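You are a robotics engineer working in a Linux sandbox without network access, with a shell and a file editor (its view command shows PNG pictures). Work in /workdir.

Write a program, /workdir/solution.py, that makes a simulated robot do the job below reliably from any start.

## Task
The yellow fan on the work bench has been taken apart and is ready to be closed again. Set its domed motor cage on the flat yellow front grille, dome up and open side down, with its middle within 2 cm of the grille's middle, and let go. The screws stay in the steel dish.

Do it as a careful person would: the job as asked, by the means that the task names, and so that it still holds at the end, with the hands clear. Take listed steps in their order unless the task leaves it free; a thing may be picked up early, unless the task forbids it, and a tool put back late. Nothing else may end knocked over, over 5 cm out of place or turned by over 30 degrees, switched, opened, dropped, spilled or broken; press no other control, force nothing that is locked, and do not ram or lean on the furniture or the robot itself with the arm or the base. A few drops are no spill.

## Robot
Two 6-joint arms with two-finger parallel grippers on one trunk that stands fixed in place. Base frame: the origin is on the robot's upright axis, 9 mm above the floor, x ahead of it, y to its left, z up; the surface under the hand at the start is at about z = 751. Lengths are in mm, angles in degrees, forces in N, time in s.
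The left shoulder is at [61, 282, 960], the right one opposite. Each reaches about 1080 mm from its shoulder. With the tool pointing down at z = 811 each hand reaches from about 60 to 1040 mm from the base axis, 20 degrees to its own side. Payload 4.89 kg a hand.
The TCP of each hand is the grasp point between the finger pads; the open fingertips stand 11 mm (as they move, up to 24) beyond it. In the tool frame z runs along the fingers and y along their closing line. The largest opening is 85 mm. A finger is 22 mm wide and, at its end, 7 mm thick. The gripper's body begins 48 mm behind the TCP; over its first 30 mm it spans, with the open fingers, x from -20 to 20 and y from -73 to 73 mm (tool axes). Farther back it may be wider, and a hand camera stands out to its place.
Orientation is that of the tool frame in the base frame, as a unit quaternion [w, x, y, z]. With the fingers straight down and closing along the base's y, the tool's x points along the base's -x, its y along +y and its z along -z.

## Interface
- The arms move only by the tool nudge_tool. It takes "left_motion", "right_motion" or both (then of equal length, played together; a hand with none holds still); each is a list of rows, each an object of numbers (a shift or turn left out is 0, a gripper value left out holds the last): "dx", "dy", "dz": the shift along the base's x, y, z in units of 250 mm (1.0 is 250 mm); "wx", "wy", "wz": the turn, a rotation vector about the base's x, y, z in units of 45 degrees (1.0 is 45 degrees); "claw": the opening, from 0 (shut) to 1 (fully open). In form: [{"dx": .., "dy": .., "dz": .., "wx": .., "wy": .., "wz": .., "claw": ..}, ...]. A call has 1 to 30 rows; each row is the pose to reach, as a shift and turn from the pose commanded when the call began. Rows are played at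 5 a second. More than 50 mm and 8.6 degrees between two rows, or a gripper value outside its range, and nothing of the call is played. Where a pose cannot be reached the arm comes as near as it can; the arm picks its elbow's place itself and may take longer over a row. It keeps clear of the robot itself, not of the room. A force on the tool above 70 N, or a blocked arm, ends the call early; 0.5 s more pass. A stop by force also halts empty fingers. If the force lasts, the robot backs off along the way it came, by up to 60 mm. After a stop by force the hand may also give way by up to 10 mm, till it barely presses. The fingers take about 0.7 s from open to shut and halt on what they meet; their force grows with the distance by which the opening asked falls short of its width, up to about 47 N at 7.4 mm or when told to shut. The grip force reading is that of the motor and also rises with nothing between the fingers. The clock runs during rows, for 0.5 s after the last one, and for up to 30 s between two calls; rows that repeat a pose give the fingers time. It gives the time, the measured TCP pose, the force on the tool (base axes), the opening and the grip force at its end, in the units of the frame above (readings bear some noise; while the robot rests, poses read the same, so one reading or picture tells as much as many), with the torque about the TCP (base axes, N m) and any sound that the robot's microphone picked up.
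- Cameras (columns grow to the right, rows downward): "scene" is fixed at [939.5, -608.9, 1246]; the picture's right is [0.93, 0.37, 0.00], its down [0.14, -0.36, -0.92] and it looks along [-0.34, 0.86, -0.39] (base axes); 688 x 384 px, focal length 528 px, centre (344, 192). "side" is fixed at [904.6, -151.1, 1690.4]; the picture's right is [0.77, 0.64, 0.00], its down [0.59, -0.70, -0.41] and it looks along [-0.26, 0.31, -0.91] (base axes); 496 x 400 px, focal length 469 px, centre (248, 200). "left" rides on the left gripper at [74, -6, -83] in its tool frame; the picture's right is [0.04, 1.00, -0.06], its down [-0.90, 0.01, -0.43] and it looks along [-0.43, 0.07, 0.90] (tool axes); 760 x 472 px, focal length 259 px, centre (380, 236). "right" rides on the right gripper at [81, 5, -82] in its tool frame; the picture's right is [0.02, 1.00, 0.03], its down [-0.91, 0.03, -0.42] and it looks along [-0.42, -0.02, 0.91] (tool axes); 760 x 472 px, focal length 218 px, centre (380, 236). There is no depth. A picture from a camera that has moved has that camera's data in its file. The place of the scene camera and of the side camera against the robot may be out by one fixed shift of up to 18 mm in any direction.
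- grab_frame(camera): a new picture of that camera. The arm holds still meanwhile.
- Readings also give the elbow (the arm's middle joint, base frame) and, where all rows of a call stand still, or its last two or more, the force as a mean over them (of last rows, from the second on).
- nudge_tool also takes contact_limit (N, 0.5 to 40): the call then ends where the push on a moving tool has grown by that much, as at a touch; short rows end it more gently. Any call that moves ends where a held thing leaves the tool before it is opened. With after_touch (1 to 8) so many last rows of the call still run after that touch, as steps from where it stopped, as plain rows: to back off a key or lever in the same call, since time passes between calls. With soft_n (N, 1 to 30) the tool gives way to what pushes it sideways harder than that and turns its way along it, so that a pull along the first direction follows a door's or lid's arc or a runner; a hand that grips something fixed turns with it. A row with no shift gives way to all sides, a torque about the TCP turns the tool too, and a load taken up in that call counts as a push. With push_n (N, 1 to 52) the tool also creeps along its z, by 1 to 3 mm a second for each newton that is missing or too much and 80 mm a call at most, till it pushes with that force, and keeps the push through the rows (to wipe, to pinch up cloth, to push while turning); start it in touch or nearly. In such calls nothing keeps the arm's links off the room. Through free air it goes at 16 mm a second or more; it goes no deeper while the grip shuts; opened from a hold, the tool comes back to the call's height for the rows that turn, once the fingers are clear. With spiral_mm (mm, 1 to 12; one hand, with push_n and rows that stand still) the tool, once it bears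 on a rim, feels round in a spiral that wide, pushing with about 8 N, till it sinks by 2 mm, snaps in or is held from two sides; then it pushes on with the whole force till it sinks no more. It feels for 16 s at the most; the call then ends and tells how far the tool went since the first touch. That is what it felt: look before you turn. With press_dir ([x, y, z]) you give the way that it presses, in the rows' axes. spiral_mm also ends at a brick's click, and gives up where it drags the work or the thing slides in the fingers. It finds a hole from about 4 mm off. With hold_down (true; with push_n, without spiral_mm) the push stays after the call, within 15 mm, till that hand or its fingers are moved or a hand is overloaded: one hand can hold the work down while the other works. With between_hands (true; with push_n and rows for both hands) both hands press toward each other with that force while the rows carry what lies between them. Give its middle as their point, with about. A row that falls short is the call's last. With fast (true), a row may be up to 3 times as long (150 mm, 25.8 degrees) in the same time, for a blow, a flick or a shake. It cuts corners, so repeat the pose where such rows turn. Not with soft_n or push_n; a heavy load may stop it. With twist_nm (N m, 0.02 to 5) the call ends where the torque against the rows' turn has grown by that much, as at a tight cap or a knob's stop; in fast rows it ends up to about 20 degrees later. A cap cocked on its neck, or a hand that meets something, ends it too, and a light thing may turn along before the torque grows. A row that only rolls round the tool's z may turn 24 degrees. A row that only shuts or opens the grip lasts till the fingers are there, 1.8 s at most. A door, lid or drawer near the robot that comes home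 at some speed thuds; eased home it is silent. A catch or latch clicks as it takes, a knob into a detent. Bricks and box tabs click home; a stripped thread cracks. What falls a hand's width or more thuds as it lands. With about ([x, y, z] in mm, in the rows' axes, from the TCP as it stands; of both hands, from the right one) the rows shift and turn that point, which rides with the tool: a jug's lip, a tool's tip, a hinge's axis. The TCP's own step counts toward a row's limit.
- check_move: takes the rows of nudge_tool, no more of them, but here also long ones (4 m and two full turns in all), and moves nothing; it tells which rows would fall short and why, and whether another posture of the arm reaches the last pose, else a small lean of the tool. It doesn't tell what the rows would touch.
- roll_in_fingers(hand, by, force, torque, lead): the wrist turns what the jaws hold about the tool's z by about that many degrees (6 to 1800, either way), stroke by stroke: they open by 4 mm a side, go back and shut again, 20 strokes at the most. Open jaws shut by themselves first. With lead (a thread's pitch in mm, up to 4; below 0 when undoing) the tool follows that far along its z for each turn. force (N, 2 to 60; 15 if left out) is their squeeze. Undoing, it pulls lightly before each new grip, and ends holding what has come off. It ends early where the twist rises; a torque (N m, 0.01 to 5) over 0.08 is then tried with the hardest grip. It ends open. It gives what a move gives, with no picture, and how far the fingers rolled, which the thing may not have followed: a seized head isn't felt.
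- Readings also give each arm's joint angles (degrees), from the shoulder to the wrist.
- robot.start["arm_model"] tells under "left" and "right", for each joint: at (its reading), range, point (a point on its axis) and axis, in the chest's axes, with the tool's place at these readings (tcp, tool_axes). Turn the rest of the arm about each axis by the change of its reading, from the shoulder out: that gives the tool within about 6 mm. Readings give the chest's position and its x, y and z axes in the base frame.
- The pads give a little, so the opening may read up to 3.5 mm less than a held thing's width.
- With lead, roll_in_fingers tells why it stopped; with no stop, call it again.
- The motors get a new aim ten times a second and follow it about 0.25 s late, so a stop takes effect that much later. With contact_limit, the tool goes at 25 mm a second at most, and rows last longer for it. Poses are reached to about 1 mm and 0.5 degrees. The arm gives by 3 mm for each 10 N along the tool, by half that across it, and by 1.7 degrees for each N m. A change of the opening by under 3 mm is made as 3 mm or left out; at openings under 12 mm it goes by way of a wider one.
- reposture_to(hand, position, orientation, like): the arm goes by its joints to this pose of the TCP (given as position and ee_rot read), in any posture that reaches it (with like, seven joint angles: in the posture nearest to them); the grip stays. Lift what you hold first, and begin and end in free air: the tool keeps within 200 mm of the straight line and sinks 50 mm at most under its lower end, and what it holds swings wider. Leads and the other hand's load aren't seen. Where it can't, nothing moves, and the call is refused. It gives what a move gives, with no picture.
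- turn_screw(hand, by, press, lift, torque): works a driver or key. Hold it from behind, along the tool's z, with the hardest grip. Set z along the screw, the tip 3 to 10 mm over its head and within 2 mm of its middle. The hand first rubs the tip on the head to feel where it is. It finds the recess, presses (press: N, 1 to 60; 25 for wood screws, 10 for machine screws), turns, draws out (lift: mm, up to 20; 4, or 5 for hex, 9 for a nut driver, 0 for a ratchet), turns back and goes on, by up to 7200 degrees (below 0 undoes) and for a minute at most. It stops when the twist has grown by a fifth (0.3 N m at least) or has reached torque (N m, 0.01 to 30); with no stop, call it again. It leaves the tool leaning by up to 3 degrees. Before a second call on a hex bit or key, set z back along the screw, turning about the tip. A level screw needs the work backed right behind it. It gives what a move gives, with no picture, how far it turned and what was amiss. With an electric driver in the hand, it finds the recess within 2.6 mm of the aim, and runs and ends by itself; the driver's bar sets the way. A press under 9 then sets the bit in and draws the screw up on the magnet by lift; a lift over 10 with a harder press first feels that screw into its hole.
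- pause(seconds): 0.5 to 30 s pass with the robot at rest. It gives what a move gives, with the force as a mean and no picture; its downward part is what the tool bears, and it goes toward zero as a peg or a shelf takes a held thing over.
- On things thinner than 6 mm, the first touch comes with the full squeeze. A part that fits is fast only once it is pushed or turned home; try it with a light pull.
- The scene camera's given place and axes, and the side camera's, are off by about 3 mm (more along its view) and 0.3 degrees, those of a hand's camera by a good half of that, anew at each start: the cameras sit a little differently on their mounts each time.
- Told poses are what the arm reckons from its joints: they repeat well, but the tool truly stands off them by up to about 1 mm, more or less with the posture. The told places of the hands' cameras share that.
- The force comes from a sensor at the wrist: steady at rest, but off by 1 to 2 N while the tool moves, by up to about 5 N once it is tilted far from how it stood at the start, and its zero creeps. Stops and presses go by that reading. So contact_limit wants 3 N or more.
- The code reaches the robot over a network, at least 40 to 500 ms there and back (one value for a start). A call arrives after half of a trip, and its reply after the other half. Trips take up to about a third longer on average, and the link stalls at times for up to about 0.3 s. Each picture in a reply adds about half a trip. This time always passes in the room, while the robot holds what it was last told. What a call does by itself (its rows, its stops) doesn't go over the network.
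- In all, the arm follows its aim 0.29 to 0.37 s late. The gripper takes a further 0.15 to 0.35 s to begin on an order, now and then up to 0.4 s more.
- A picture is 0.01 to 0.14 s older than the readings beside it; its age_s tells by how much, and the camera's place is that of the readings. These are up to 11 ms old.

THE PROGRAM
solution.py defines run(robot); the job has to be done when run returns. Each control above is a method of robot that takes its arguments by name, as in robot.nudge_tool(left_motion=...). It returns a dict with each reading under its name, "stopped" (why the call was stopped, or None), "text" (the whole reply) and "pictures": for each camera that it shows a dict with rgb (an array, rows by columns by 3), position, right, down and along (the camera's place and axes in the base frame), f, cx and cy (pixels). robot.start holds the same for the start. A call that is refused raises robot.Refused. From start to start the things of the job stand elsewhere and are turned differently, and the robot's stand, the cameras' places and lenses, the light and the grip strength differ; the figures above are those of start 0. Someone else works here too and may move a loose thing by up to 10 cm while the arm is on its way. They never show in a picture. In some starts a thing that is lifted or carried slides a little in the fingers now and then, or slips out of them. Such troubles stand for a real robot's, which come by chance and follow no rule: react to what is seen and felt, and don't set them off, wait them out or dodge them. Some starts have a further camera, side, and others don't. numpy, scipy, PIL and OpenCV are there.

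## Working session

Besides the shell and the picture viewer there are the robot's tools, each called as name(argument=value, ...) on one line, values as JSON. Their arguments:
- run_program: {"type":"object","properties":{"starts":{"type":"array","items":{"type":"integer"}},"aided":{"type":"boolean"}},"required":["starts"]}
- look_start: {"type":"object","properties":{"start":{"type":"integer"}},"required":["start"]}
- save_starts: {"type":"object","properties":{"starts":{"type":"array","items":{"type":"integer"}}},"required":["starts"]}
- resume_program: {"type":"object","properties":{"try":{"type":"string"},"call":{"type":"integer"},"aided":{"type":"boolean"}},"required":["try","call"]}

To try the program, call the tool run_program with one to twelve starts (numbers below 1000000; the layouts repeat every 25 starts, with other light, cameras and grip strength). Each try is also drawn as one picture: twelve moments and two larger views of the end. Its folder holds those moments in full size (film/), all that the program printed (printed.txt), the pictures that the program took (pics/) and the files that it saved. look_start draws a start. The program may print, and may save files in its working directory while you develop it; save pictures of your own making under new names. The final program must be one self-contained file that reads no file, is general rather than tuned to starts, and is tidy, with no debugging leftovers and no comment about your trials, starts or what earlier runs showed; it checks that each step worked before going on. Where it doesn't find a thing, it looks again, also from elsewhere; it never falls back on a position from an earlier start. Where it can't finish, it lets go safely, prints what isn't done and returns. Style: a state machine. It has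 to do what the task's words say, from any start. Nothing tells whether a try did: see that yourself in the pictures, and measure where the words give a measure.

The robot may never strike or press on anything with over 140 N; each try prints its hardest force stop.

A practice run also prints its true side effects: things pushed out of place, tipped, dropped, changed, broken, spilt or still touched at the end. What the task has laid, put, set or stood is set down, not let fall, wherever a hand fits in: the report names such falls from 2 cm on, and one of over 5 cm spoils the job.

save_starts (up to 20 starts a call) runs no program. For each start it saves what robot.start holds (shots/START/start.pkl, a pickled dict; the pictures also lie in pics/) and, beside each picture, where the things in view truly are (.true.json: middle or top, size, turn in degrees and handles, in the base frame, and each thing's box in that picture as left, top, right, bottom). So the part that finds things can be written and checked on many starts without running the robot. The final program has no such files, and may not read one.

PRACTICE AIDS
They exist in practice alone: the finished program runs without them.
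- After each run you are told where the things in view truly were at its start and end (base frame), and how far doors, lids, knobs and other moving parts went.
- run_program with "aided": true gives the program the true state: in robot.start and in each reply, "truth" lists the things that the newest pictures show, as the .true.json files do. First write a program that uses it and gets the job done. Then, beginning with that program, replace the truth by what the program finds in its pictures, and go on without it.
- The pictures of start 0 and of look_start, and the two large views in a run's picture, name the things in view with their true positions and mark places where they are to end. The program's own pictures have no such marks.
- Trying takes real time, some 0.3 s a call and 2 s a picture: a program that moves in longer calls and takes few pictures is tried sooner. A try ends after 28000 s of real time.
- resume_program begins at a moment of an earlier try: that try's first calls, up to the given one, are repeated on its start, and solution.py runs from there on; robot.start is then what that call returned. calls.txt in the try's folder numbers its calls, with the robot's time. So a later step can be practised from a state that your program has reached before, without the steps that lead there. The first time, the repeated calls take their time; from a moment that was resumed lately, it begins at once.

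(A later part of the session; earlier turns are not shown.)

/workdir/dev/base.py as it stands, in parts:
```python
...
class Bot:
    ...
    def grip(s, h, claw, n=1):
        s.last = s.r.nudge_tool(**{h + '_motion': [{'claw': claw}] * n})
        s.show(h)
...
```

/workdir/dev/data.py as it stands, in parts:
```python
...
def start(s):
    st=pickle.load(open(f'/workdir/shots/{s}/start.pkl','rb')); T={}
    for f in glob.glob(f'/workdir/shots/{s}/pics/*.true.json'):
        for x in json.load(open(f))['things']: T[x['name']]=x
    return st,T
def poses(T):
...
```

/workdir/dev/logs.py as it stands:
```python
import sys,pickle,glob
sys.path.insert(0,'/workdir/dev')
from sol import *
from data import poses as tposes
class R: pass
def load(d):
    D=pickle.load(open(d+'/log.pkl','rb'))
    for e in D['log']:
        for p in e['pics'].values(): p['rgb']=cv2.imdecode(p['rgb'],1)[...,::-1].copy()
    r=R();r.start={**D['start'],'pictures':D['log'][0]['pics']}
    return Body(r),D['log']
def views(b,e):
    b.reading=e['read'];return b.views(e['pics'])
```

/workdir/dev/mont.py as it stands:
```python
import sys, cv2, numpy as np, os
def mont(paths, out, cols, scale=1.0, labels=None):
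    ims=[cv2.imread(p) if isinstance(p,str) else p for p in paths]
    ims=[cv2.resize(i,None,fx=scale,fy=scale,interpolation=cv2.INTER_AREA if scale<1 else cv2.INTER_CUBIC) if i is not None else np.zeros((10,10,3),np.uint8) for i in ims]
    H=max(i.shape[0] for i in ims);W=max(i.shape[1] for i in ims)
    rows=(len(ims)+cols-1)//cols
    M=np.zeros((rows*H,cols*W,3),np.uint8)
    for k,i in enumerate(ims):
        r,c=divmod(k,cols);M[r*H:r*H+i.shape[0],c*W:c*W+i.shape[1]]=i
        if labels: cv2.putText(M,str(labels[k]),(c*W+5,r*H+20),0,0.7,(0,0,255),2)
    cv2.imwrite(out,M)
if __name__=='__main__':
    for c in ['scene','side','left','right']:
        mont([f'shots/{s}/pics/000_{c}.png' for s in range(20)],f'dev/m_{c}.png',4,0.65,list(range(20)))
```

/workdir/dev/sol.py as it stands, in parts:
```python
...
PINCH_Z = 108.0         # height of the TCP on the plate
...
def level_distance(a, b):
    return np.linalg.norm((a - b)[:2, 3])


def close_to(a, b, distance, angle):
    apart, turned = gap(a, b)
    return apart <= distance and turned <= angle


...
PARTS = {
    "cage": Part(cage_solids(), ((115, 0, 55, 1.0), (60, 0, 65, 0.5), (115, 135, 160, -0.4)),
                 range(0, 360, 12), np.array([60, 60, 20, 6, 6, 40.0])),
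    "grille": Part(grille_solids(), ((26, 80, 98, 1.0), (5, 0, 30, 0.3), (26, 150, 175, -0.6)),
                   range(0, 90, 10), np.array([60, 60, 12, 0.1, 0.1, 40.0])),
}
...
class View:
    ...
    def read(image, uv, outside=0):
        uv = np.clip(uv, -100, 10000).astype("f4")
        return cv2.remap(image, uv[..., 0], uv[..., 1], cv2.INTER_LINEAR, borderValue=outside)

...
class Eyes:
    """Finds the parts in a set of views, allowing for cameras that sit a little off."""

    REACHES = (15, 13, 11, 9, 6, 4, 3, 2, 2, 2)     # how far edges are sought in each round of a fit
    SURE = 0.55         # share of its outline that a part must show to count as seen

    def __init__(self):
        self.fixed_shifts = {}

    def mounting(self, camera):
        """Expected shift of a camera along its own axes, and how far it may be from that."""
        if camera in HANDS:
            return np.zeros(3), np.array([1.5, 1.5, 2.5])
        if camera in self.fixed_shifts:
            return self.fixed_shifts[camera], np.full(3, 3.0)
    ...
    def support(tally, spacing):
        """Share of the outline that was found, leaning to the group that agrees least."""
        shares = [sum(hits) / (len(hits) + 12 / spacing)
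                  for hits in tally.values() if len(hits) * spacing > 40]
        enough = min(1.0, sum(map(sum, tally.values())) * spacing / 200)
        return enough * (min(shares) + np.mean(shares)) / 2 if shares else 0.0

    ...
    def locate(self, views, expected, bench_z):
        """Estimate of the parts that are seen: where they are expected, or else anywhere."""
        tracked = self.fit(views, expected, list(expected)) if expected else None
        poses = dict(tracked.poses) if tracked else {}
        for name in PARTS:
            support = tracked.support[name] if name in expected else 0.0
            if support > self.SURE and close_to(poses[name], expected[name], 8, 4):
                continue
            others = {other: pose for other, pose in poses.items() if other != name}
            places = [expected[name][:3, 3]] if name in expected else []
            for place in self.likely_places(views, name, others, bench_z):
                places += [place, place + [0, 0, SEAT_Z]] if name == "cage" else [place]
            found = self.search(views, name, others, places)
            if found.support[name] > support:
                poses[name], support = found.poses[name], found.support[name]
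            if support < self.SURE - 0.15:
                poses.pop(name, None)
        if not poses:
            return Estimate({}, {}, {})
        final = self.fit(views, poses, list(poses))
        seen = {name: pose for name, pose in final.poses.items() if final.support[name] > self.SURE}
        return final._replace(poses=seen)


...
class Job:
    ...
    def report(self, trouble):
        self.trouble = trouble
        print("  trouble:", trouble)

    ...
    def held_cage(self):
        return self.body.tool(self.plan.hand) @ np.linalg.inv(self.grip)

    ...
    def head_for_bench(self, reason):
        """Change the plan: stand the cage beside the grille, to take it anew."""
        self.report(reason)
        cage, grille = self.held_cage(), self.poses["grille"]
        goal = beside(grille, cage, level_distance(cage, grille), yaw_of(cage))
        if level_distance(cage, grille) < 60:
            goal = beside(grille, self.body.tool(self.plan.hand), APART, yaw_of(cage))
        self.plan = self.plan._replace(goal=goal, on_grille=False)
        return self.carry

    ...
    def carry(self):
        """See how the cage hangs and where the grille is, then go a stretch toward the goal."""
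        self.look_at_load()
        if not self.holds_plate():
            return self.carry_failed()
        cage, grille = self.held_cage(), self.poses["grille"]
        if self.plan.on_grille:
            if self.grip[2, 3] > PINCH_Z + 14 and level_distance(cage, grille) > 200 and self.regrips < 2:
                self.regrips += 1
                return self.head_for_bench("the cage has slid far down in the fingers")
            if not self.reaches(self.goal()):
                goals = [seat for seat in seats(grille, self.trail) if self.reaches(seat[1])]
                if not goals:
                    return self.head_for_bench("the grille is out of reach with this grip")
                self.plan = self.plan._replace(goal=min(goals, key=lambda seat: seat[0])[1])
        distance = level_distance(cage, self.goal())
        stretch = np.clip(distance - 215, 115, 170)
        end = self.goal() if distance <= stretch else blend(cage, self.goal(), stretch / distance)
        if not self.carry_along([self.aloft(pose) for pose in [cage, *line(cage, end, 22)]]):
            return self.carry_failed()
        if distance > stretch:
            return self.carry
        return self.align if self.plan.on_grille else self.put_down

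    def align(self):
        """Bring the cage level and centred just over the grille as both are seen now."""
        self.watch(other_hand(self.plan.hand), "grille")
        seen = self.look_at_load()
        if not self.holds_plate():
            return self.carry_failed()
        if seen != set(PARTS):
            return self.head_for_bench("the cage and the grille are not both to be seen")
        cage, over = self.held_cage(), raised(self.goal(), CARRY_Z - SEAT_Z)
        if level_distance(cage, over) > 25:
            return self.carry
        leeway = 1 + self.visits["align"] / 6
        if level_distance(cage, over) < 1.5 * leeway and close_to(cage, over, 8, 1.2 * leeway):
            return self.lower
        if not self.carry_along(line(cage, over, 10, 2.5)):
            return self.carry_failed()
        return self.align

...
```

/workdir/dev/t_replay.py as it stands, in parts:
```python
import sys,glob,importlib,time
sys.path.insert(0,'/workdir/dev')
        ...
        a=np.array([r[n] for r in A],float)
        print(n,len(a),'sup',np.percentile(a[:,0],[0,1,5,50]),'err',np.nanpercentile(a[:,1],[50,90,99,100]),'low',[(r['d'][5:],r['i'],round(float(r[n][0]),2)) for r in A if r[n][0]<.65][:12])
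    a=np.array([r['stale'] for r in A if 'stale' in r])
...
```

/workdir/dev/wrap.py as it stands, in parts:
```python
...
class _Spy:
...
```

View /workdir/dev/a.png

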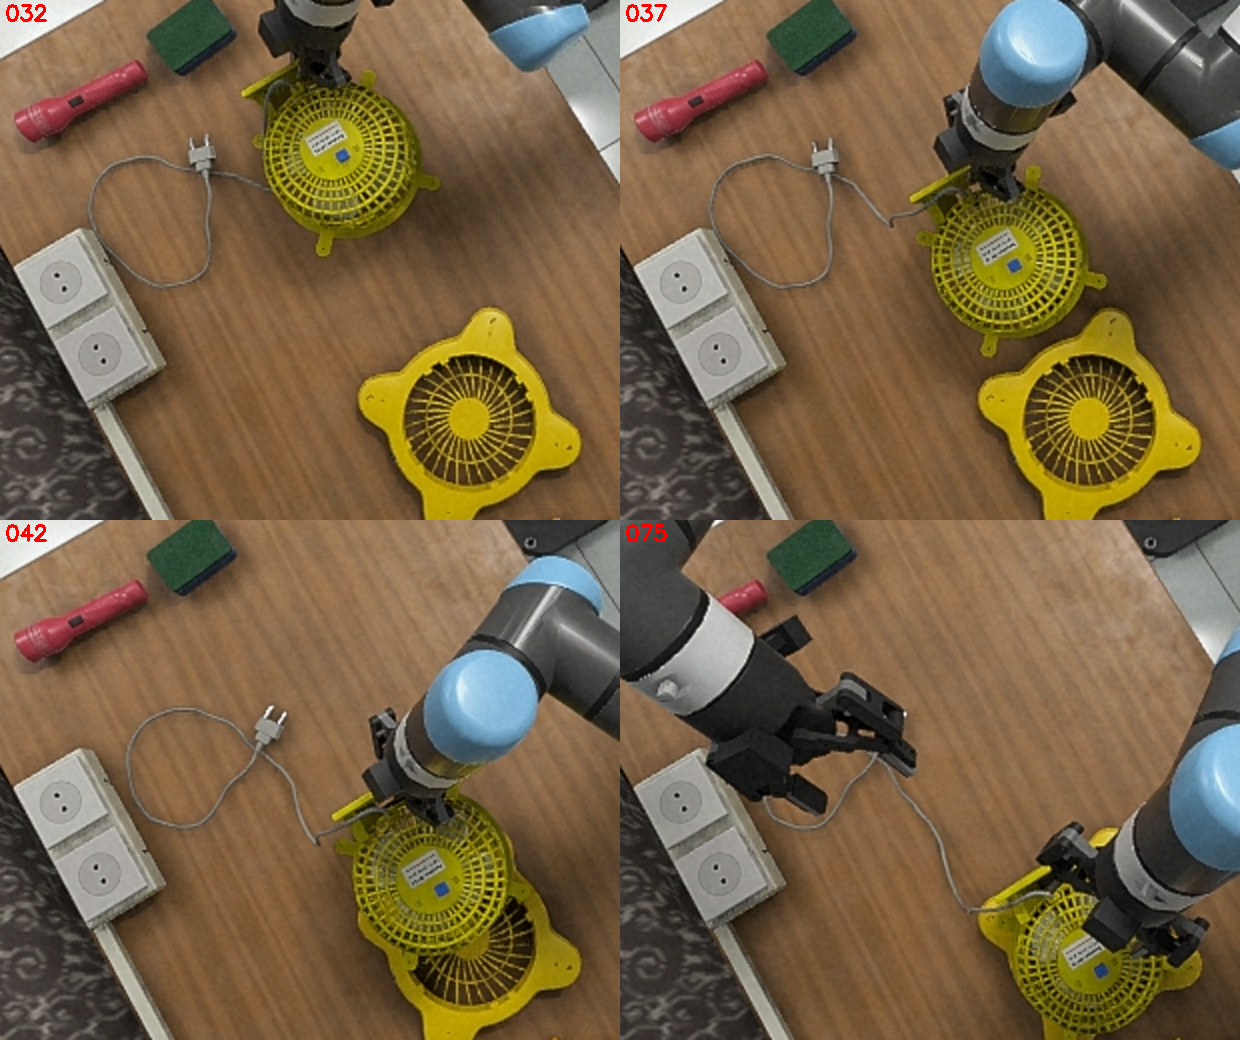

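```bash
cd /workdir && cat > dev/noside.py <<'E'


_init = _Spy.__init__
def _init2(s, r):
    _init(s, r)
    s.start = {**r.start, 'pictures': {k: v for k, v in r.start['pictures'].items() if k != 'side'}}
    s.pics.pop('side', None)
_Spy.__init__ = _init2
E
cat dev/sol.py dev/wrap.py dev/noside.py > solution.py
```

```text
(no output)
```

run_program(starts=[5001,5003,5005,5006,5009,5011,5013,5015,5018,5019])

```text
start 5001: the program ran to its end; ended at 85 s after 59 calls; force stops 0; side effects: none; picture: runs/022_start5001/film.png
truly, at the start (base frame, mm): desk fan motor cage middle [757.0, 3.0, 838.0], turned 45.0 degrees; desk fan middle [939.0, 169.0, 784.0], turned -129.0 degrees; sponge middle [632.0, -315.0, 785.0]; desk fan switch middle [736.0, 15.0, 901.0], slid to 0.0 (shut 0.0, open 12.0); torch middle [705.0, -399.0, 790.0], turned -114.0 degrees; desk fan cord middle [798.0, -149.0, 790.0]; desk fan impeller middle [750.0, 9.0, 792.0], turned to 10.6 degrees (shut 0.0, open 360.0); desk fan plug middle [860.0, -186.0, 775.0], turned 51.0 degrees; spares drawer middle [648.0, -26.0, 652.0], slid to 0.0 (shut 0.0, open 320.0)
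truly, at the end (base frame, mm): desk fan motor cage middle [932.0, 161.0, 854.0], turned -39.0 degrees; desk fan middle [939.0, 170.0, 784.0], turned -129.0 degrees; desk fan switch middle [941.0, 181.0, 918.0], slid to 0.0 (shut 0.0, open 12.0); desk fan cord middle [811.0, -103.0, 793.0]; desk fan impeller middle [939.0, 169.0, 809.0], turned to 20.9 degrees (shut 0.0, open 360.0); desk fan plug middle [860.0, -186.0, 775.0], turned 51.0 degrees; tester screwdriver middle [1091.0, 259.0, 776.0], turned -34.0 degrees; paint brush middle [1111.0, 343.0, 777.0], turned -45.0 degrees; sponge middle [632.0, -315.0, 785.0]; screw dish middle [1240.0, 142.0, 780.0], turned -129.0 degrees; torch middle [705.0, -399.0, 790.0], turned -114.0 degrees
truly, parts that move: desk fan switch slides from 0 (shut) to 12 (open) mm: 0 at the start, 0 to 0 on the way, 0 at the end; desk fan impeller turns from 0 (shut) to 360 (open) degrees: 10.6 at the start, 6.9 to 20.9 on the way, 20.9 at the end; spares drawer slides from 0 (shut) to 320 (open) mm: 0 at the start, 0 to 0 on the way, 0 at the end; tool drawer slides from 0 (shut) to 320 (open) mm: 0 at the start, 0 to 0 on the way, 0 at the end
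Done: the motor cage is seated on the grille and the hands are clear.

start 5003: the program ran to its end; ended at 88 s after 61 calls; force stops 0; side effects: none; picture: runs/022_start5003/film.png
truly, at the start (base frame, mm): desk fan motor cage middle [720.0, -96.0, 828.0], turned 75.0 degrees; desk fan middle [923.0, 62.0, 774.0], turned -133.0 degrees; desk fan switch middle [696.0, -95.0, 891.0], slid to 0.0 (shut 0.0, open 12.0); sponge middle [589.0, -439.0, 775.0]; desk fan cord middle [745.0, -224.0, 780.0]; desk fan impeller middle [711.0, -93.0, 782.0], turned to 0.0 degrees (shut 0.0, open 360.0)
truly, at the end (base frame, mm): desk fan motor cage middle [915.0, 54.0, 845.0], turned -42.0 degrees; desk fan middle [923.0, 62.0, 774.0], turned -133.0 degrees; desk fan switch middle [925.0, 74.0, 908.0], slid to 0.0 (shut 0.0, open 12.0); desk fan impeller middle [923.0, 62.0, 799.0], turned to 5.3 degrees (shut 0.0, open 360.0); tester screwdriver middle [1093.0, 117.0, 766.0], turned -69.0 degrees; paint brush middle [1185.0, 179.0, 767.0], turned -37.0 degrees; desk fan cord middle [746.0, -192.0, 784.0]; screw dish middle [1221.0, 15.0, 770.0], turned -133.0 degrees; spray bottle trigger middle [1356.0, 205.0, 984.0], turned to -0.0 degrees (shut 0.0, open 20.0); dust cloth middle [1268.0, 338.0, 759.0], its own corners [[1253.0, 482.0, 759.0], [1128.0, 331.0, 760.0], [1280.0, 204.0, 759.0], [1404.0, 355.0, 759.0]], 100% lying open; desk fan plug middle [791.0, -302.0, 765.0], turned 19.0 degrees; spray bottle middle [1363.0, 169.0, 893.0], turned -78.0 degrees
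truly, parts that move: desk fan switch slides from 0 (shut) to 12 (open) mm: 0 at the start, 0 to 0 on the way, 0 at the end; desk fan impeller turns from 0 (shut) to 360 (open) degrees: 0 at the start, -3.2 to 5.7 on the way, 5.3 at the end; spares drawer slides from 0 (shut) to 320 (open) mm: 0 at the start, 0 to 0 on the way, 0 at the end; tool drawer slides from 0 (shut) to 320 (open) mm: 0 at the start, 0 to 0 on the way, 0 at the end; spray bottle trigger turns from 0 (shut) to 20 (open) degrees: -0 at the start, -0 to -0 on the way, -0 at the end
Done: the motor cage is seated on the grille and the hands are clear.

start 5005: the program ran to its end; ended at 96 s after 58 calls; force stops 0; side effects: none; picture: runs/022_start5005/film.png
truly, at the start (base frame, mm): desk fan motor cage middle [757.0, -17.0, 826.0], turned 32.0 degrees; desk fan middle [976.0, 136.0, 772.0], turned -133.0 degrees; sponge middle [566.0, -269.0, 773.0]; desk fan switch middle [739.0, 0.0, 889.0], slid to 0.0 (shut 0.0, open 12.0); desk fan cord middle [792.0, -176.0, 780.0]; desk fan impeller middle [752.0, -9.0, 780.0], turned to -11.7 degrees (shut 0.0, open 360.0); spares drawer middle [674.0, -40.0, 640.0], slid to 0.0 (shut 0.0, open 320.0); torch middle [732.0, -445.0, 778.0], turned -29.0 degrees; desk fan plug middle [878.0, -229.0, 763.0], turned 2.0 degrees
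truly, at the end (base frame, mm): desk fan motor cage middle [970.0, 128.0, 843.0], turned -42.0 degrees; desk fan middle [977.0, 136.0, 772.0], turned -133.0 degrees; desk fan switch middle [980.0, 147.0, 906.0], slid to 0.0 (shut 0.0, open 12.0); desk fan impeller middle [977.0, 137.0, 797.0], turned to -7.5 degrees (shut 0.0, open 360.0); desk fan cord middle [809.0, -129.0, 781.0]; desk fan plug middle [878.0, -229.0, 763.0], turned 3.0 degrees; tester screwdriver middle [1173.0, 158.0, 764.0], turned -82.0 degrees
truly, parts that move: desk fan switch slides from 0 (shut) to 12 (open) mm: 0 at the start, 0 to 0 on the way, 0 at the end; desk fan impeller turns from 0 (shut) to 360 (open) degrees: -11.7 at the start, -13.1 to -7.2 on the way, -7.5 at the end; spares drawer slides from 0 (shut) to 320 (open) mm: 0 at the start, 0 to 0 on the way, 0 at the end; tool drawer slides from 0 (shut) to 320 (open) mm: 0 at the start, 0 to 0 on the way, 0 at the end; spray bottle trigger turns from 0 (shut) to 20 (open) degrees: -0 at the start, -0 to -0 on the way, -0 at the end
Done: the motor cage is seated on the grille and the hands are clear.

start 5006: the program ran to its end; ended at 85 s after 58 calls; force stops 0; side effects: none; picture: runs/022_start5006/film.png
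truly, at the start (base frame, mm): desk fan motor cage middle [664.0, -97.0, 826.0], turned 146.0 degrees; desk fan middle [942.0, 68.0, 772.0], turned -139.0 degrees; desk fan switch middle [656.0, -119.0, 888.0], slid to 0.0 (shut 0.0, open 12.0); sponge middle [492.0, -297.0, 772.0]; desk fan cord middle [734.0, -206.0, 778.0]; desk fan impeller middle [659.0, -104.0, 780.0], turned to 3.4 degrees (shut 0.0, open 360.0); desk fan plug middle [732.0, -272.0, 763.0], turned 51.0 degrees; torch middle [660.0, -466.0, 778.0], turned -27.0 degrees
truly, at the end (base frame, mm): desk fan motor cage middle [928.0, 70.0, 845.0], turned -99.0 degrees; desk fan middle [942.0, 68.0, 772.0], turned -139.0 degrees; desk fan switch middle [947.0, 73.0, 909.0], slid to 0.0 (shut 0.0, open 12.0); desk fan impeller middle [941.0, 68.0, 800.0], turned to -0.3 degrees (shut 0.0, open 360.0); desk fan cord middle [761.0, -81.0, 782.0]; paint brush middle [1144.0, 238.0, 764.0], turned -69.0 degrees; tester screwdriver middle [1111.0, 94.0, 764.0], turned -77.0 degrees; spray bottle trigger middle [1326.0, 125.0, 981.0], turned to -0.0 degrees (shut 0.0, open 20.0); desk fan plug middle [732.0, -272.0, 763.0], turned 51.0 degrees
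truly, parts that move: desk fan switch slides from 0 (shut) to 12 (open) mm: 0 at the start, 0 to 0 on the way, 0 at the end; desk fan impeller turns from 0 (shut) to 360 (open) degrees: 3.4 at the start, -0.3 to 8.7 on the way, -0.3 at the end; spares drawer slides from 0 (shut) to 320 (open) mm: 0 at the start, 0 to 0 on the way, 0 at the end; tool drawer slides from 0 (shut) to 320 (open) mm: 0 at the start, 0 to 0 on the way, 0 at the end; spray bottle trigger turns from 0 (shut) to 20 (open) degrees: -0 at the start, -0 to -0 on the way, -0 at the end
Done: the motor cage is seated on the grille and the hands are clear.

start 5009: the program ran to its end; ended at 117 s after 61 calls; force stops 0; side effects: none; picture: runs/022_start5009/film.png
truly, at the start (base frame, mm): desk fan motor cage middle [648.0, -123.0, 833.0], turned 80.0 degrees; desk fan middle [937.0, 110.0, 779.0], turned -131.0 degrees; desk fan switch middle [624.0, -125.0, 895.0], slid to 0.0 (shut 0.0, open 12.0); sponge middle [527.0, -304.0, 779.0]; desk fan cord middle [750.0, -176.0, 787.0]; desk fan impeller middle [638.0, -121.0, 787.0], turned to -17.9 degrees (shut 0.0, open 360.0); desk fan plug middle [767.0, -224.0, 770.0], turned 131.0 degrees; torch middle [685.0, -550.0, 785.0], turned -26.0 degrees; spares drawer middle [640.0, -76.0, 647.0], slid to 0.0 (shut 0.0, open 320.0)
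truly, at the end (base frame, mm): desk fan motor cage middle [931.0, 103.0, 849.0], turned -41.0 degrees; desk fan middle [938.0, 112.0, 779.0], turned -131.0 degrees; desk fan switch middle [940.0, 123.0, 913.0], slid to 0.0 (shut 0.0, open 12.0); desk fan impeller middle [938.0, 112.0, 804.0], turned to -13.7 degrees (shut 0.0, open 360.0); tester screwdriver middle [1119.0, 168.0, 771.0], turned -69.0 degrees; paint brush middle [1179.0, 262.0, 771.0], turned -27.0 degrees; desk fan cord middle [789.0, -141.0, 788.0]; desk fan plug middle [767.0, -224.0, 770.0], turned 130.0 degrees; screw dish middle [1237.0, 73.0, 775.0], turned -131.0 degrees; dust cloth middle [1273.0, 396.0, 764.0], its own corners [[1253.0, 540.0, 764.0], [1133.0, 385.0, 764.0], [1289.0, 263.0, 764.0], [1409.0, 417.0, 764.0]], 100% lying open; spray bottle middle [1356.0, 176.0, 898.0], turned -152.0 degrees
truly, parts that move: desk fan switch slides from 0 (shut) to 12 (open) mm: 0 at the start, 0 to 0 on the way, 0 at the end; desk fan impeller turns from 0 (shut) to 360 (open) degrees: -17.9 at the start, -21.8 to -13.7 on the way, -13.7 at the end; spares drawer slides from 0 (shut) to 320 (open) mm: 0 at the start, 0 to 0 on the way, 0 at the end; tool drawer slides from 0 (shut) to 320 (open) mm: 0 at the start, 0 to 0 on the way, 0 at the end; spray bottle trigger turns from 0 (shut) to 20 (open) degrees: -0 at the start, -0 to -0 on the way, -0 at the end
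Done: the motor cage is seated on the grille and the hands are clear.

start 5011: the program ran to its end; ended at 91 s after 62 calls; force stops 0; side effects: none; picture: runs/022_start5011/film.png
truly, at the start (base frame, mm): desk fan motor cage middle [544.0, 406.0, 836.0], turned 102.0 degrees; desk fan middle [611.0, 639.0, 782.0], turned -94.0 degrees; desk fan switch middle [523.0, 395.0, 899.0], slid to 0.0 (shut 0.0, open 12.0); sponge middle [595.0, 98.0, 783.0]; desk fan impeller middle [535.0, 404.0, 790.0], turned to 1.0 degrees (shut 0.0, open 360.0); desk fan cord middle [658.0, 293.0, 787.0]
truly, at the end (base frame, mm): desk fan motor cage middle [609.0, 629.0, 852.0], turned -3.0 degrees; desk fan middle [611.0, 640.0, 782.0], turned -94.0 degrees; desk fan switch middle [605.0, 651.0, 916.0], slid to 0.0 (shut 0.0, open 12.0); desk fan impeller middle [610.0, 640.0, 807.0], turned to 8.7 degrees (shut 0.0, open 360.0); desk fan cord middle [649.0, 327.0, 792.0]; desk fan plug middle [669.0, 312.0, 773.0], turned 81.0 degrees; tester screwdriver middle [690.0, 805.0, 774.0], turned 11.0 degrees; screw dish middle [871.0, 793.0, 778.0], turned -94.0 degrees; sponge middle [595.0, 98.0, 783.0]; paint brush middle [714.0, 911.0, 775.0], turned -19.0 degrees
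truly, parts that move: desk fan switch slides from 0 (shut) to 12 (open) mm: 0 at the start, 0 to 0 on the way, 0 at the end; desk fan impeller turns from 0 (shut) to 360 (open) degrees: 1 at the start, -0.8 to 8.7 on the way, 8.7 at the end
Done: the motor cage is seated on the grille and the hands are clear.

start 5013: the program ran to its end; ended at 85 s after 59 calls; force stops 0; side effects: none; picture: runs/022_start5013/film.png
truly, at the start (base frame, mm): desk fan motor cage middle [620.0, -235.0, 833.0], turned -125.0 degrees; desk fan middle [964.0, -42.0, 779.0], turned -142.0 degrees; desk fan switch middle [642.0, -243.0, 896.0], slid to 0.0 (shut 0.0, open 12.0); desk fan cord middle [617.0, -316.0, 784.0]; desk fan impeller middle [627.0, -240.0, 787.0], turned to 4.2 degrees (shut 0.0, open 360.0); sponge middle [553.0, -443.0, 780.0]; desk fan plug middle [743.0, -318.0, 770.0], turned 26.0 degrees
truly, at the end (base frame, mm): desk fan motor cage middle [957.0, -48.0, 850.0], turned -51.0 degrees; desk fan middle [965.0, -41.0, 779.0], turned -142.0 degrees; desk fan switch middle [969.0, -30.0, 913.0], slid to 0.0 (shut 0.0, open 12.0); desk fan impeller middle [965.0, -41.0, 804.0], turned to 1.2 degrees (shut 0.0, open 360.0); desk fan cord middle [742.0, -257.0, 792.0]; tester screwdriver middle [1149.0, 36.0, 772.0], turned -40.0 degrees; desk fan plug middle [743.0, -318.0, 770.0], turned 26.0 degrees; paint brush middle [1211.0, 63.0, 772.0], turned -47.0 degrees
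truly, parts that move: desk fan switch slides from 0 (shut) to 12 (open) mm: 0 at the start, 0 to 0 on the way, 0 at the end; desk fan impeller turns from 0 (shut) to 360 (open) degrees: 4.2 at the start, 1.2 to 6 on the way, 1.2 at the end; spares drawer slides from 0 (shut) to 320 (open) mm: 0 at the start, 0 to 0 on the way, 0 at the end; tool drawer slides from 0 (shut) to 320 (open) mm: 0 at the start, 0 to 0 on the way, 0 at the end
Done: the motor cage is seated on the grille and the hands are clear.

start 5015: the program ran to its end; ended at 735 s after 434 calls; force stops 0; side effects: none; picture: runs/022_start5015/film.png
truly, at the start (base frame, mm): desk fan motor cage middle [690.0, -212.0, 840.0], turned -83.0 degrees; desk fan middle [972.0, -35.0, 786.0], turned -141.0 degrees; sponge middle [531.0, -386.0, 786.0]; desk fan switch middle [712.0, -204.0, 902.0], slid to 0.0 (shut 0.0, open 12.0); desk fan cord middle [703.0, -331.0, 791.0]; desk fan impeller middle [699.0, -211.0, 794.0], turned to -0.3 degrees (shut 0.0, open 360.0); torch middle [666.0, -638.0, 792.0], turned -23.0 degrees; desk fan plug middle [822.0, -341.0, 777.0], turned 51.0 degrees
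truly, at the end (base frame, mm): desk fan motor cage middle [816.0, -116.0, 845.0], turned -70.0 degrees; desk fan middle [972.0, -35.0, 786.0], turned -141.0 degrees; desk fan switch middle [817.0, -106.0, 911.0], slid to 0.0 (shut 0.0, open 12.0); desk fan impeller middle [836.0, -110.0, 803.0], turned to 17.1 degrees (shut 0.0, open 360.0); desk fan cord middle [765.0, -292.0, 787.0]; desk fan plug middle [822.0, -341.0, 777.0], turned 52.0 degrees; sponge middle [531.0, -386.0, 786.0]
truly, parts that move: desk fan switch slides from 0 (shut) to 12 (open) mm: 0 at the start, 0 to 0 on the way, 0 at the end; desk fan impeller turns from 0 (shut) to 360 (open) degrees: -0.3 at the start, -14.3 to 34.1 on the way, 17.1 at the end; spares drawer slides from 0 (shut) to 320 (open) mm: 0 at the start, 0 to 0 on the way, 0 at the end
  trouble: the cage and the grille are not both to be seen
  trouble: the cage and the grille are not both to be seen
  trouble: the cage and the grille are not both to be seen
  trouble: the cage and the grille are not both to be seen
  trouble: the cage and the grille are not both to be seen
  trouble: the cage and the grille are not both to be seen
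  trouble: the cage and the grille are not both to be seen
Not done: the motor cage is not known to be seated on the grille; the cage and the grille are not bo

start 5018: the program ran to its end; ended at 83 s after 63 calls; force stops 0; side effects: none; picture: runs/022_start5018/film.png
truly, at the start (base frame, mm): desk fan motor cage middle [633.0, -204.0, 827.0], turned -124.0 degrees; desk fan middle [947.0, 109.0, 774.0], turned -131.0 degrees; desk fan switch middle [656.0, -212.0, 890.0], slid to 0.0 (shut 0.0, open 12.0); desk fan impeller middle [641.0, -210.0, 782.0], turned to -0.0 degrees (shut 0.0, open 360.0); desk fan cord middle [668.0, -252.0, 779.0]; sponge middle [538.0, -331.0, 774.0]; desk fan plug middle [816.0, -190.0, 765.0], turned 5.0 degrees; torch middle [766.0, -520.0, 780.0], turned -72.0 degrees
truly, at the end (base frame, mm): desk fan motor cage middle [941.0, 101.0, 844.0], turned -41.0 degrees; desk fan middle [948.0, 109.0, 774.0], turned -131.0 degrees; desk fan switch middle [950.0, 121.0, 907.0], slid to 0.0 (shut 0.0, open 12.0); desk fan impeller middle [948.0, 109.0, 798.0], turned to -8.6 degrees (shut 0.0, open 360.0); desk fan cord middle [784.0, -155.0, 783.0]; tester screwdriver middle [1062.0, 231.0, 766.0], turned -26.0 degrees; desk fan plug middle [816.0, -190.0, 765.0], turned 5.0 degrees; paint brush middle [1140.0, 270.0, 766.0], turned -31.0 degrees
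truly, parts that move: desk fan switch slides from 0 (shut) to 12 (open) mm: 0 at the start, 0 to 0 on the way, 0 at the end; desk fan impeller turns from 0 (shut) to 360 (open) degrees: -0 at the start, -8.8 to -0 on the way, -8.6 at the end; spares drawer slides from 0 (shut) to 320 (open) mm: 0 at the start, 0 to 0 on the way, 0 at the end
Done: the motor cage is seated on the grille and the hands are clear.

start 5019: the program ran to its end; ended at 68 s after 57 calls; force stops 0; side effects: none; picture: runs/022_start5019/film.png
truly, at the start (base frame, mm): desk fan motor cage middle [599.0, -237.0, 835.0], turned -54.0 degrees; desk fan middle [929.0, -26.0, 781.0], turned -139.0 degrees; desk fan switch middle [614.0, -218.0, 897.0], slid to 0.0 (shut 0.0, open 12.0); desk fan cord middle [658.0, -312.0, 786.0]; sponge middle [484.0, -424.0, 781.0]; desk fan impeller middle [606.0, -231.0, 789.0], turned to -0.2 degrees (shut 0.0, open 360.0); desk fan plug middle [751.0, -314.0, 772.0], turned 124.0 degrees; torch middle [672.0, -581.0, 787.0], turned -45.0 degrees
truly, at the end (base frame, mm): desk fan motor cage middle [921.0, -32.0, 851.0], turned -49.0 degrees; desk fan middle [929.0, -25.0, 781.0], turned -139.0 degrees; desk fan switch middle [933.0, -14.0, 914.0], slid to 0.0 (shut 0.0, open 12.0); desk fan impeller middle [929.0, -25.0, 806.0], turned to -0.2 degrees (shut 0.0, open 360.0); desk fan cord middle [746.0, -262.0, 797.0]; desk fan plug middle [751.0, -314.0, 772.0], turned 124.0 degrees; tester screwdriver middle [1112.0, 19.0, 773.0], turned -46.0 degrees; screw dish middle [1222.0, -101.0, 777.0], turned -139.0 degrees; paint brush middle [1165.0, 126.0, 773.0], turned -68.0 degrees
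truly, parts that move: desk fan switch slides from 0 (shut) to 12 (open) mm: 0 at the start, 0 to 0 on the way, 0 at the end; desk fan impeller turns from 0 (shut) to 360 (open) degrees: -0.2 at the start, -3.6 to -0.1 on the way, -0.2 at the end; spares drawer slides from 0 (shut) to 320 (open) mm: 0 at the start, 0 to 0 on the way, 0 at the end; tool drawer slides from 0 (shut) to 320 (open) mm: 0 at the start, 0 to 0 on the way, 0 at the end
Done: the motor cage is seated on the grille and the hands are clear.
```

```bash
cd /workdir && grep -v "pause" runs/022_start5015/trace.txt | sed -n 1,90p | cut -c1-170; echo; for d in runs/022*; do echo $d $(grep "see grille" $d/trace.txt | awk '{for(i=1;i<=NF;i++) if($i ~ /^[01]\.[0-9]+$/ && $(i-1) ~ /\)$|None/) print $i}' | head -14); done
```

```text
state: survey
      see cage (699.9 -209.7 771.5 yaw -172.6 tilt 0.2) 0.94  cpu 1.0
      see grille (973.0 -33.4 772.1 yaw 39.3 tilt 0.0) 0.92  cpu 1.0
state: inspect
      #1 nudge t=3.8 right n=10 p=[704.0, -201.9, 1037.4] F=[-0.2, -0.1, -0.3] T=[0.03, -0.04, 0.01] w=85.2 roll=-11.5  
      #2 nudge t=7.9 left n=16 p=[940.5, -14.5, 989.7] F=[0.2, 0.1, -0.1] T=[-0.04, -0.01, -0.01] w=85.2 roll=-8.1  
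      see cage (699.8 -211.0 770.8 yaw -172.6 tilt 0.0) 0.92  cpu 0.2
      see grille (972.7 -33.6 771.3 yaw 39.4 tilt 0.0) 0.97  cpu 0.2
  the middles are 333.6 mm apart, the axes 325.5 mm; the cage is -20.5 mm over its seat and tilted by 0.0 degrees
state: choose
      plan [-1] 16.1 left side -1 lean 30 flip 1 turn 32 goalyaw -141 cost 0.9 on_grille True
state: approach
      #6 nudge t=13.9 right n=17 p=[389.4, -525.5, 1110.1] F=[0.2, 0.6, -0.2] T=[-0.09, 0.03, -0.01] w=85.2 roll=-40.9  
      #7 nudge t=18.0 left n=16 p=[589.2, -167.6, 951.4] F=[-1.4, -0.4, -0.8] T=[0.0, -0.2, 0.09] w=21.2 roll=-47.2  
      see cage (700.9 -210.6 770.5 yaw -172.8 tilt 0.1) 0.78  cpu 1.3
      see grille None 0.44  cpu 1.3
state: pinch
      #11 nudge t=21.8 left n=1 p=[590.5, -167.7, 951.7] F=[-1.2, -0.2, -0.7] T=[-0.04, -0.17, 0.08] w=21.2 roll=-47.2  
      #13 nudge t=28.4 left n=22 p=[594.9, -208.6, 878.8] F=[-2.6, -0.2, 2.6] T=[-0.02, -0.19, 0.06] w=20.8 roll=-45.2  
      #14 nudge t=30.1 left n=1 p=[595.2, -208.5, 877.8] F=[-0.5, 0.8, -0.7] T=[-0.1, -0.14, 0.1] w=8.0 roll=-45.1  
state: lift
      #16 nudge t=33.8 left n=7 p=[596.1, -207.6, 922.3] F=[-0.7, 0.6, -5.0] T=[-0.12, 0.27, 0.02] w=8.0 roll=-45.2  
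      see cage (702.9 -216.6 813.5 yaw -172.9 tilt 1.2) 0.89  cpu 1.2
      see grille None 0.0  cpu 1.2
state: turn
      #21 nudge t=39.9 left n=7 p=[608.1, -268.9, 922.2] F=[-0.8, -0.1, -5.2] T=[-0.25, 0.18, 0.02] w=8.0 roll=-8.1  
state: carry
      see cage (704.3 -216.1 814.3 yaw -140.5 tilt 0.4) 0.89  cpu 1.2
      see grille None 0.0  cpu 1.2
      #25 nudge t=45.2 left n=9 p=[703.6, -203.9, 924.3] F=[-1.2, -1.0, -4.9] T=[-0.12, 0.09, 0.1] w=8.0 roll=-15.5  
state: carry
      see cage (799.4 -151.4 816.7 yaw -140.6 tilt 0.6) 0.69  cpu 1.3
      see grille None 0.0  cpu 1.3
      #29 nudge t=50.5 left n=9 p=[798.4, -138.6, 936.5] F=[-0.7, -0.3, -5.0] T=[-0.2, 0.19, 0.04] w=8.0 roll=-22.2  
state: carry
      see cage (894.0 -86.0 829.4 yaw -140.3 tilt 0.3) 0.81  cpu 0.2
      see grille (972.5 -31.9 771.7 yaw 39.5 tilt 0.0) 0.82  cpu 0.2
      #33 nudge t=54.7 left n=8 p=[875.7, -84.4, 936.8] F=[-0.3, -0.8, -5.0] T=[-0.14, 0.24, 0.05] w=8.0 roll=-27.5  
state: align
      #34 nudge t=59.5 right n=19 p=[823.3, -251.8, 1131.6] F=[-1.4, 1.7, 0.4] T=[-0.2, -0.06, -0.22] w=85.2 roll=-22.9  
      see cage None 0.52  cpu 0.2
      see grille (973.3 -34.7 770.8 yaw 39.5 tilt 0.0) 0.92  cpu 0.2
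  trouble: the cage and the grille are not both to be seen
state: carry
      see cage None 0.43  cpu 0.2
      see grille (973.3 -34.6 770.7 yaw 39.5 tilt 0.0) 0.93  cpu 0.2
      #41 nudge t=67.4 right n=19 p=[389.2, -524.8, 1110.4] F=[-0.5, 0.3, 0.1] T=[-0.04, -0.05, 0.01] w=85.2 roll=-40.6  
      #42 nudge t=70.3 left n=10 p=[774.6, -137.0, 935.3] F=[-0.1, -0.2, -4.4] T=[-0.17, 0.3, 0.0] w=8.0 roll=-22.2  
state: carry
      see cage (868.6 -81.9 825.4 yaw -139.7 tilt 5.3) 0.79  cpu 0.4
      see grille (973.5 -33.1 771.1 yaw 39.5 tilt 0.0) 0.76  cpu 0.4
      #46 nudge t=75.6 left n=12 p=[667.2, -184.2, 921.7] F=[0.1, -0.3, -5.2] T=[-0.2, 0.28, 0.01] w=8.0 roll=-15.3  
state: carry
      see cage (770.1 -140.3 815.8 yaw -141.0 tilt 4.9) 0.77  cpu 1.3
      see grille None 0.0  cpu 1.3
      #50 nudge t=80.6 left n=7 p=[645.2, -203.5, 923.2] F=[0.7, 0.1, -5.7] T=[-0.27, 0.31, -0.03] w=8.0 roll=-13.1  
state: put_down
      #51 nudge t=85.7 left n=22 p=[646.1, -203.7, 878.5] F=[-0.7, 0.1, -2.6] T=[-0.09, 0.02, 0.05] w=8.0 roll=-13.2 stopped in row 21 (left hand): the force on the tool 
state: release
      #52 nudge t=87.4 left n=2 p=[643.7, -205.7, 878.6] F=[-0.2, 0.5, -1.5] T=[-0.15, -0.13, -0.01] w=14.4 roll=-12.9  
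state: withdraw
      #53 nudge t=88.6 left n=1 p=[643.7, -205.7, 878.7] F=[0.0, 0.3, -1.7] T=[-0.13, -0.11, -0.02] w=14.4 roll=-12.9  
      #55 nudge t=92.0 left n=6 p=[630.9, -189.5, 912.6] F=[-0.3, -0.3, -1.2] T=[-0.06, -0.12, 0.01] w=14.4 roll=-13.3  
      #57 nudge t=95.5 left n=6 p=[618.2, -174.7, 948.4] F=[-0.2, 0.1, -1.6] T=[-0.11, -0.14, 0.0] w=14.4 roll=-13.6  
state: inspect
      #59 nudge t=98.7 left n=5 p=[714.3, -183.9, 1041.2] F=[0.3, -0.2, 0.3] T=[0.02, 0.02, 0.0] w=85.2 roll=-9.0  
      see cage (736.5 -155.0 771.1 yaw -151.2 tilt 0.2) 0.91  cpu 0.5
      see grille (973.0 -32.9 771.3 yaw 39.4 tilt 0.0) 0.94  cpu 0.5
  the middles are 275.2 mm apart, the axes 266.1 mm; the cage is -20.2 mm over its seat and tilted by 0.2 degrees
state: choose
      plan [-1] 16.1 left side -1 lean 30 flip 1 turn 11 goalyaw -141 cost 0.7 on_grille True
state: approach
      #63 nudge t=103.2 left n=7 p=[617.2, -155.1, 952.3] F=[-0.1, 0.4, -0.1] T=[-0.05, -0.05, 0.01] w=20.8 roll=-25.9  
      see cage (736.7 -155.0 771.1 yaw -151.2 tilt 0.4) 0.87  cpu 0.2
      see grille (972.1 -32.4 772.1 yaw 39.7 tilt 0.0) 0.91  cpu 0.2
state: pinch
      #67 nudge t=105.9 left n=1 p=[617.3, -153.5, 951.1] F=[-0.3, -0.1, -0.1] T=[0.01, -0.06, 0.02] w=20.8 roll=-26.0  
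      #69 nudge t=112.6 left n=22 p=[637.7, -191.6, 878.7] F=[-1.6, -0.5, 1.3] T=[0.05, -0.13, 0.06] w=20.8 roll=-24.5  
      #70 nudge t=114.2 left n=1 p=[637.6, -191.7, 878.6] F=[-0.8, -0.7, -0.3] T=[0.01, -0.1, 0.07] w=8.0 roll=-24.5  
state: lift
      #72 nudge t=117.8 left n=7 p=[638.1, -191.6, 922.8] F=[-0.1, 0.2, -5.2] T=[-0.21, 0.31, -0.01] w=8.0 roll=-24.4  
      see cage (740.9 -158.7 813.6 yaw -151.2 tilt 0.3) 0.82  cpu 1.2
      see grille None 0.0  cpu 1.2
state: turn
      #77 nudge t=123.2 left n=3 p=[646.3, -210.4, 924.6] F=[-1.1, 0.8, -4.2] T=[-0.29, 0.2, 0.0] w=8.0 roll=-12.6  
state: carry
      see cage (741.6 -158.1 815.6 yaw -139.9 tilt 0.4) 0.79  cpu 1.3
      see grille None 0.0  cpu 1.3
      #81 nudge t=128.6 left n=9 p=[747.6, -154.8, 940.3] F=[-0.9, -0.3, -5.3] T=[-0.23, 0.16, 0.05] w=8.0 roll=-19.2  
state: carry

runs/022_start5001 0.91 0.95 0.88 0.89 0.87 0.91 0.89 0.9 0.9 0.84 0.91
runs/022_start5003 0.91 0.96 0.92 0.93 0.95 0.94 0.87 0.84 0.83 0.85 0.88
runs/022_start5005 0.86 0.95 0.83 0.84 0.82 0.89 0.91 0.87 0.85 0.92 0.92
runs/022_start5006 0.93 0.97 0.98 0.97 0.96 0.94 0.95 0.93 0.94 0.94 0.93
runs/022_start5009 0.93 0.96 0.94 0.95 0.95 0.94 0.86 0.9 0.91 0.88 0.92
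runs/022_start5011 0.91 0.95 0.87 0.84 0.9 0.88 0.87 0.88 0.86 0.86 0.88
runs/022_start5013 0.91 0.94 0.88 0.88 0.88 0.9 0.9 0.92 0.92 0.91 0.91
runs/022_start5015 0.92 0.97 0.44 0.0 0.0 0.0 0.82 0.92 0.93 0.76 0.0 0.94 0.91 0.0
runs/022_start5018 0.92 0.93 0.87 0.87 0.87 0.87 0.87 0.87 0.86 0.89 0.9 0.87
runs/022_start5019 0.94 0.96 0.85 0.0 0.0 0.47 0.91 0.91 0.93 0.89 0.87
```

```bash
cd /workdir && python dev/t_sup.py runs/022_start5015 7 8
```

```text
7 {'cage': np.float64(0.700503663003663), 'grille': np.float64(0.8882109507640068)}
scene {np.str_('body'): '47/52'}
right {np.str_('body'): '28/44', np.str_('marks'): '20/28'}
left {np.str_('body'): '81/122', np.str_('stand'): '32/32'}
8 {'cage': np.float64(0.6387578108166343), 'grille': np.float64(0.9286926994906621)}
scene {np.str_('body'): '46/52'}
right {np.str_('body'): '26/44', np.str_('marks'): '17/28'}
left {np.str_('body'): '81/121', np.str_('stand'): '31/31'}
```

View /workdir/dev/a.png

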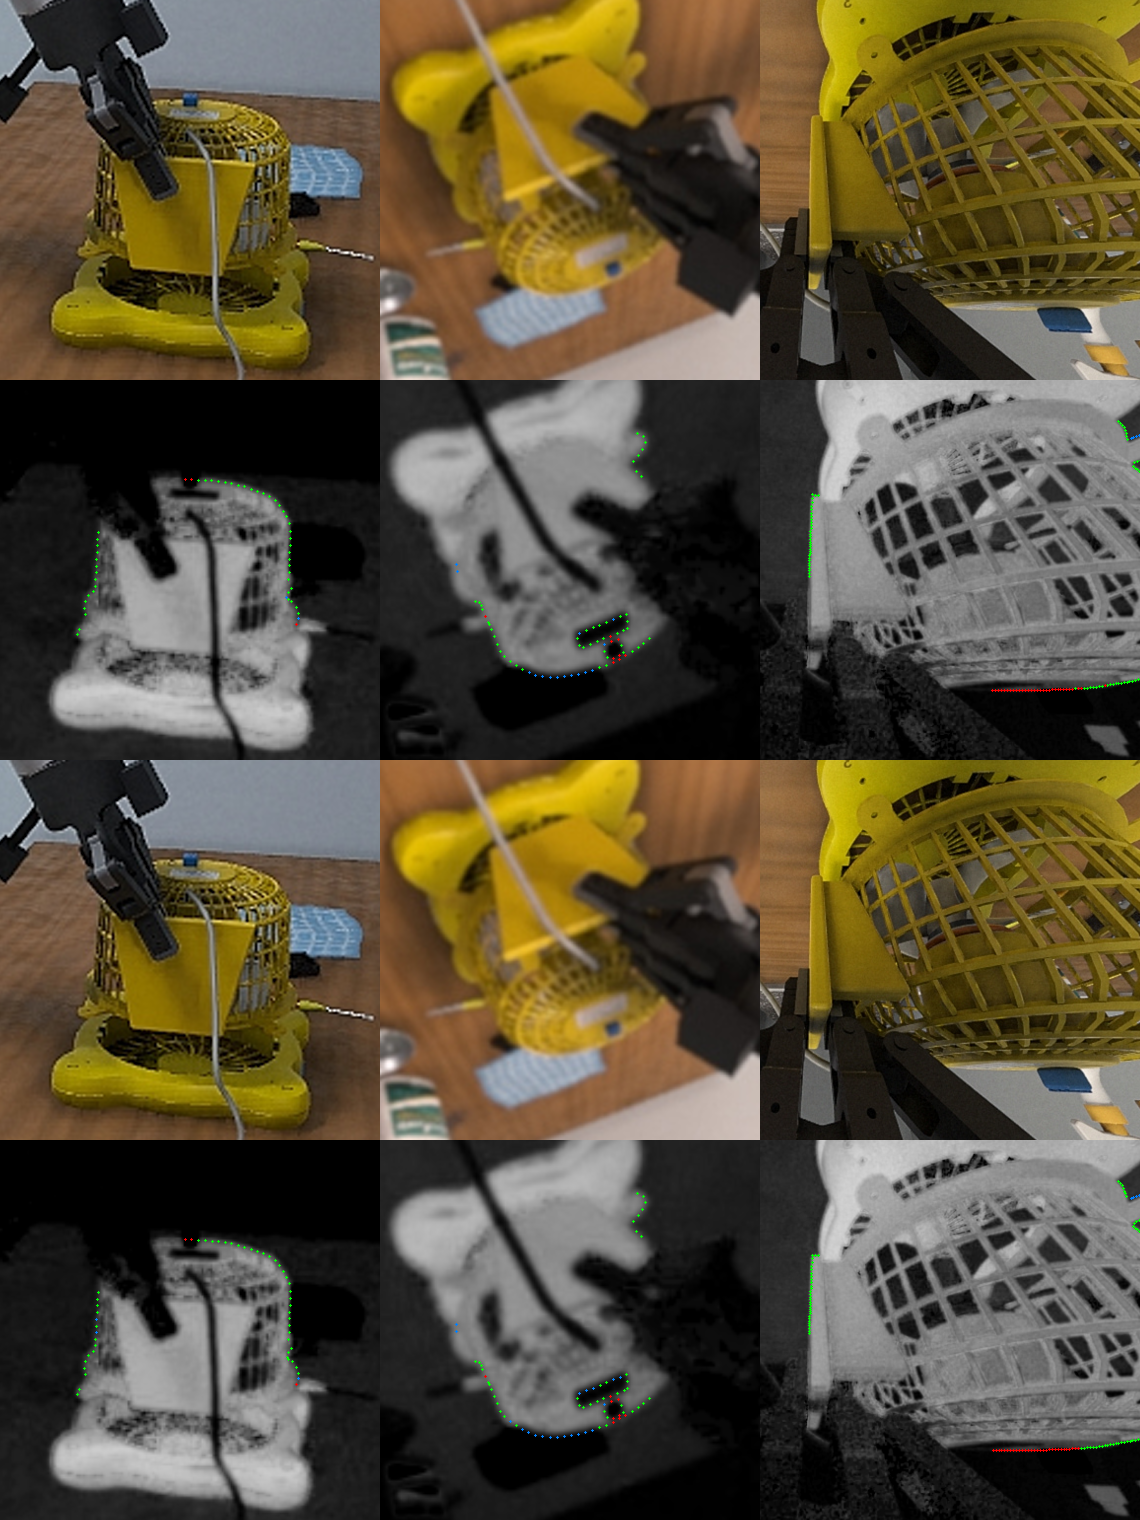

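```bash
cd /workdir && cp dev/sol.py dev/sol_v3.py && python - <<'E'
s=open('dev/sol.py').read()
def rep(a,b):
    global s
    assert s.count(a)==1,(a,s.count(a))
    s=s.replace(a,b)
rep('''    SURE = 0.55         # share of its outline that a part must show to count as seen
''','''    SURE = 0.55         # share of its outline that a part must show to count as seen
    FAIR = 0.35         # enough where it was expected, if it fits no better elsewhere
''')
rep("            if support < self.SURE - 0.15:\n","            if support < self.FAIR:\n")
rep('''        seen = {name: pose for name, pose in final.poses.items() if final.support[name] > self.SURE}
        return final._replace(poses=seen)
''','''        seen = {}
        for name, pose in final.poses.items():
            as_expected = name in expected and close_to(pose, expected[name], 10, 6)
            if final.support[name] > (self.FAIR if as_expected else self.SURE):
                seen[name] = pose
        return final._replace(poses=seen)
''')
rep('''        self.report(reason)
        cage, grille = self.held_cage(), self.poses["grille"]
''','''        self.report(reason)
        self.regrips += 1
        cage, grille = self.held_cage(), self.poses["grille"]
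''')
rep('''            if self.grip[2, 3] > PINCH_Z + 14 and level_distance(cage, grille) > 200 and self.regrips < 2:
                self.regrips += 1
                return''','''            slid = self.grip[2, 3] - PINCH_Z
            if slid > 14 and level_distance(cage, grille) > 200 and self.regrips < 2:
                return''')
rep('''        if seen != set(PARTS):
            return self.head_for_bench("the cage and the grille are not both to be seen")
''','''        if "grille" not in seen and self.regrips < 3:
            return self.head_for_bench("the grille is not to be seen under the cage")
''')
rep('''"""Bring the cage level and centred just over the grille as both are seen now."""''','''"""Bring the cage level and centred just over the grille, by a new look at both."""''')
open('dev/sol.py','w').write(s)
E
sed -i 's/b.reading=e\[.read.\];V=b.views(e\[.pics.\])/b.reading=e["read"];V=b.views({k:v for k,v in e["pics"].items() if k!="side" or not os.environ.get("NOSIDE")})/; s/^import sys,glob/import os,sys,glob/' dev/t_replay.py
sed -i "s/if r\[n\]\[0\]<.65\]\[:12\]/if 0.05<r[n][0]<.58 and '5015' not in r['d']][:30],'unseen',sum(not r[n][2] for r in A),'fair errs',[round(float(r[n][1]),1) for r in A if r[n][0]<.58 and r[n][1]==r[n][1]]/" dev/t_replay.py
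export OMP_NUM_THREADS=1 OPENBLAS_NUM_THREADS=1; time NOSIDE=1 python dev/t_replay.py sol 012 013 014 021
```

```text
cage 568 sup [0.   0.66 0.74 0.86] err [2.19 3.6  5.58 5.8 ] low [('013_start1003', 6, 0.57)] unseen 3 fair errs [3.6]
grille 568 sup [0.   0.   0.72 0.91] err [ 2.19  4.61  9.5  12.14] low [('014_start2002', 9, 0.31), ('014_start2014', 3, 0.44), ('014_start2014', 4, 0.45), ('021_start4094', 5, 0.34), ('021_start4102', 2, 0.58), ('021_start4102', 4, 0.32)] unseen 15 fair errs []
stale 257 false support [0.05 0.23 0.45 0.52] relocated [0.04 0.36 1.71 4.63] lost 8 [('012_start13', 5, array([0.24,  nan])), ('013_start1006', 25, array([0.02,  nan])), ('013_start1006', 33, array([0.06,  nan])), ('014_start2014', 9, array([0.01,  nan])), ('021_start3007', 9, array([0.02,  nan])), ('021_start3007', 13, array([0.09,  nan])), ('021_start3016', 5, array([0.02,  nan])), ('021_start4102', 5, array([0.11,  nan]))]
real	3m55.507s
user	7m16.091s
sys	0m0.990s
```

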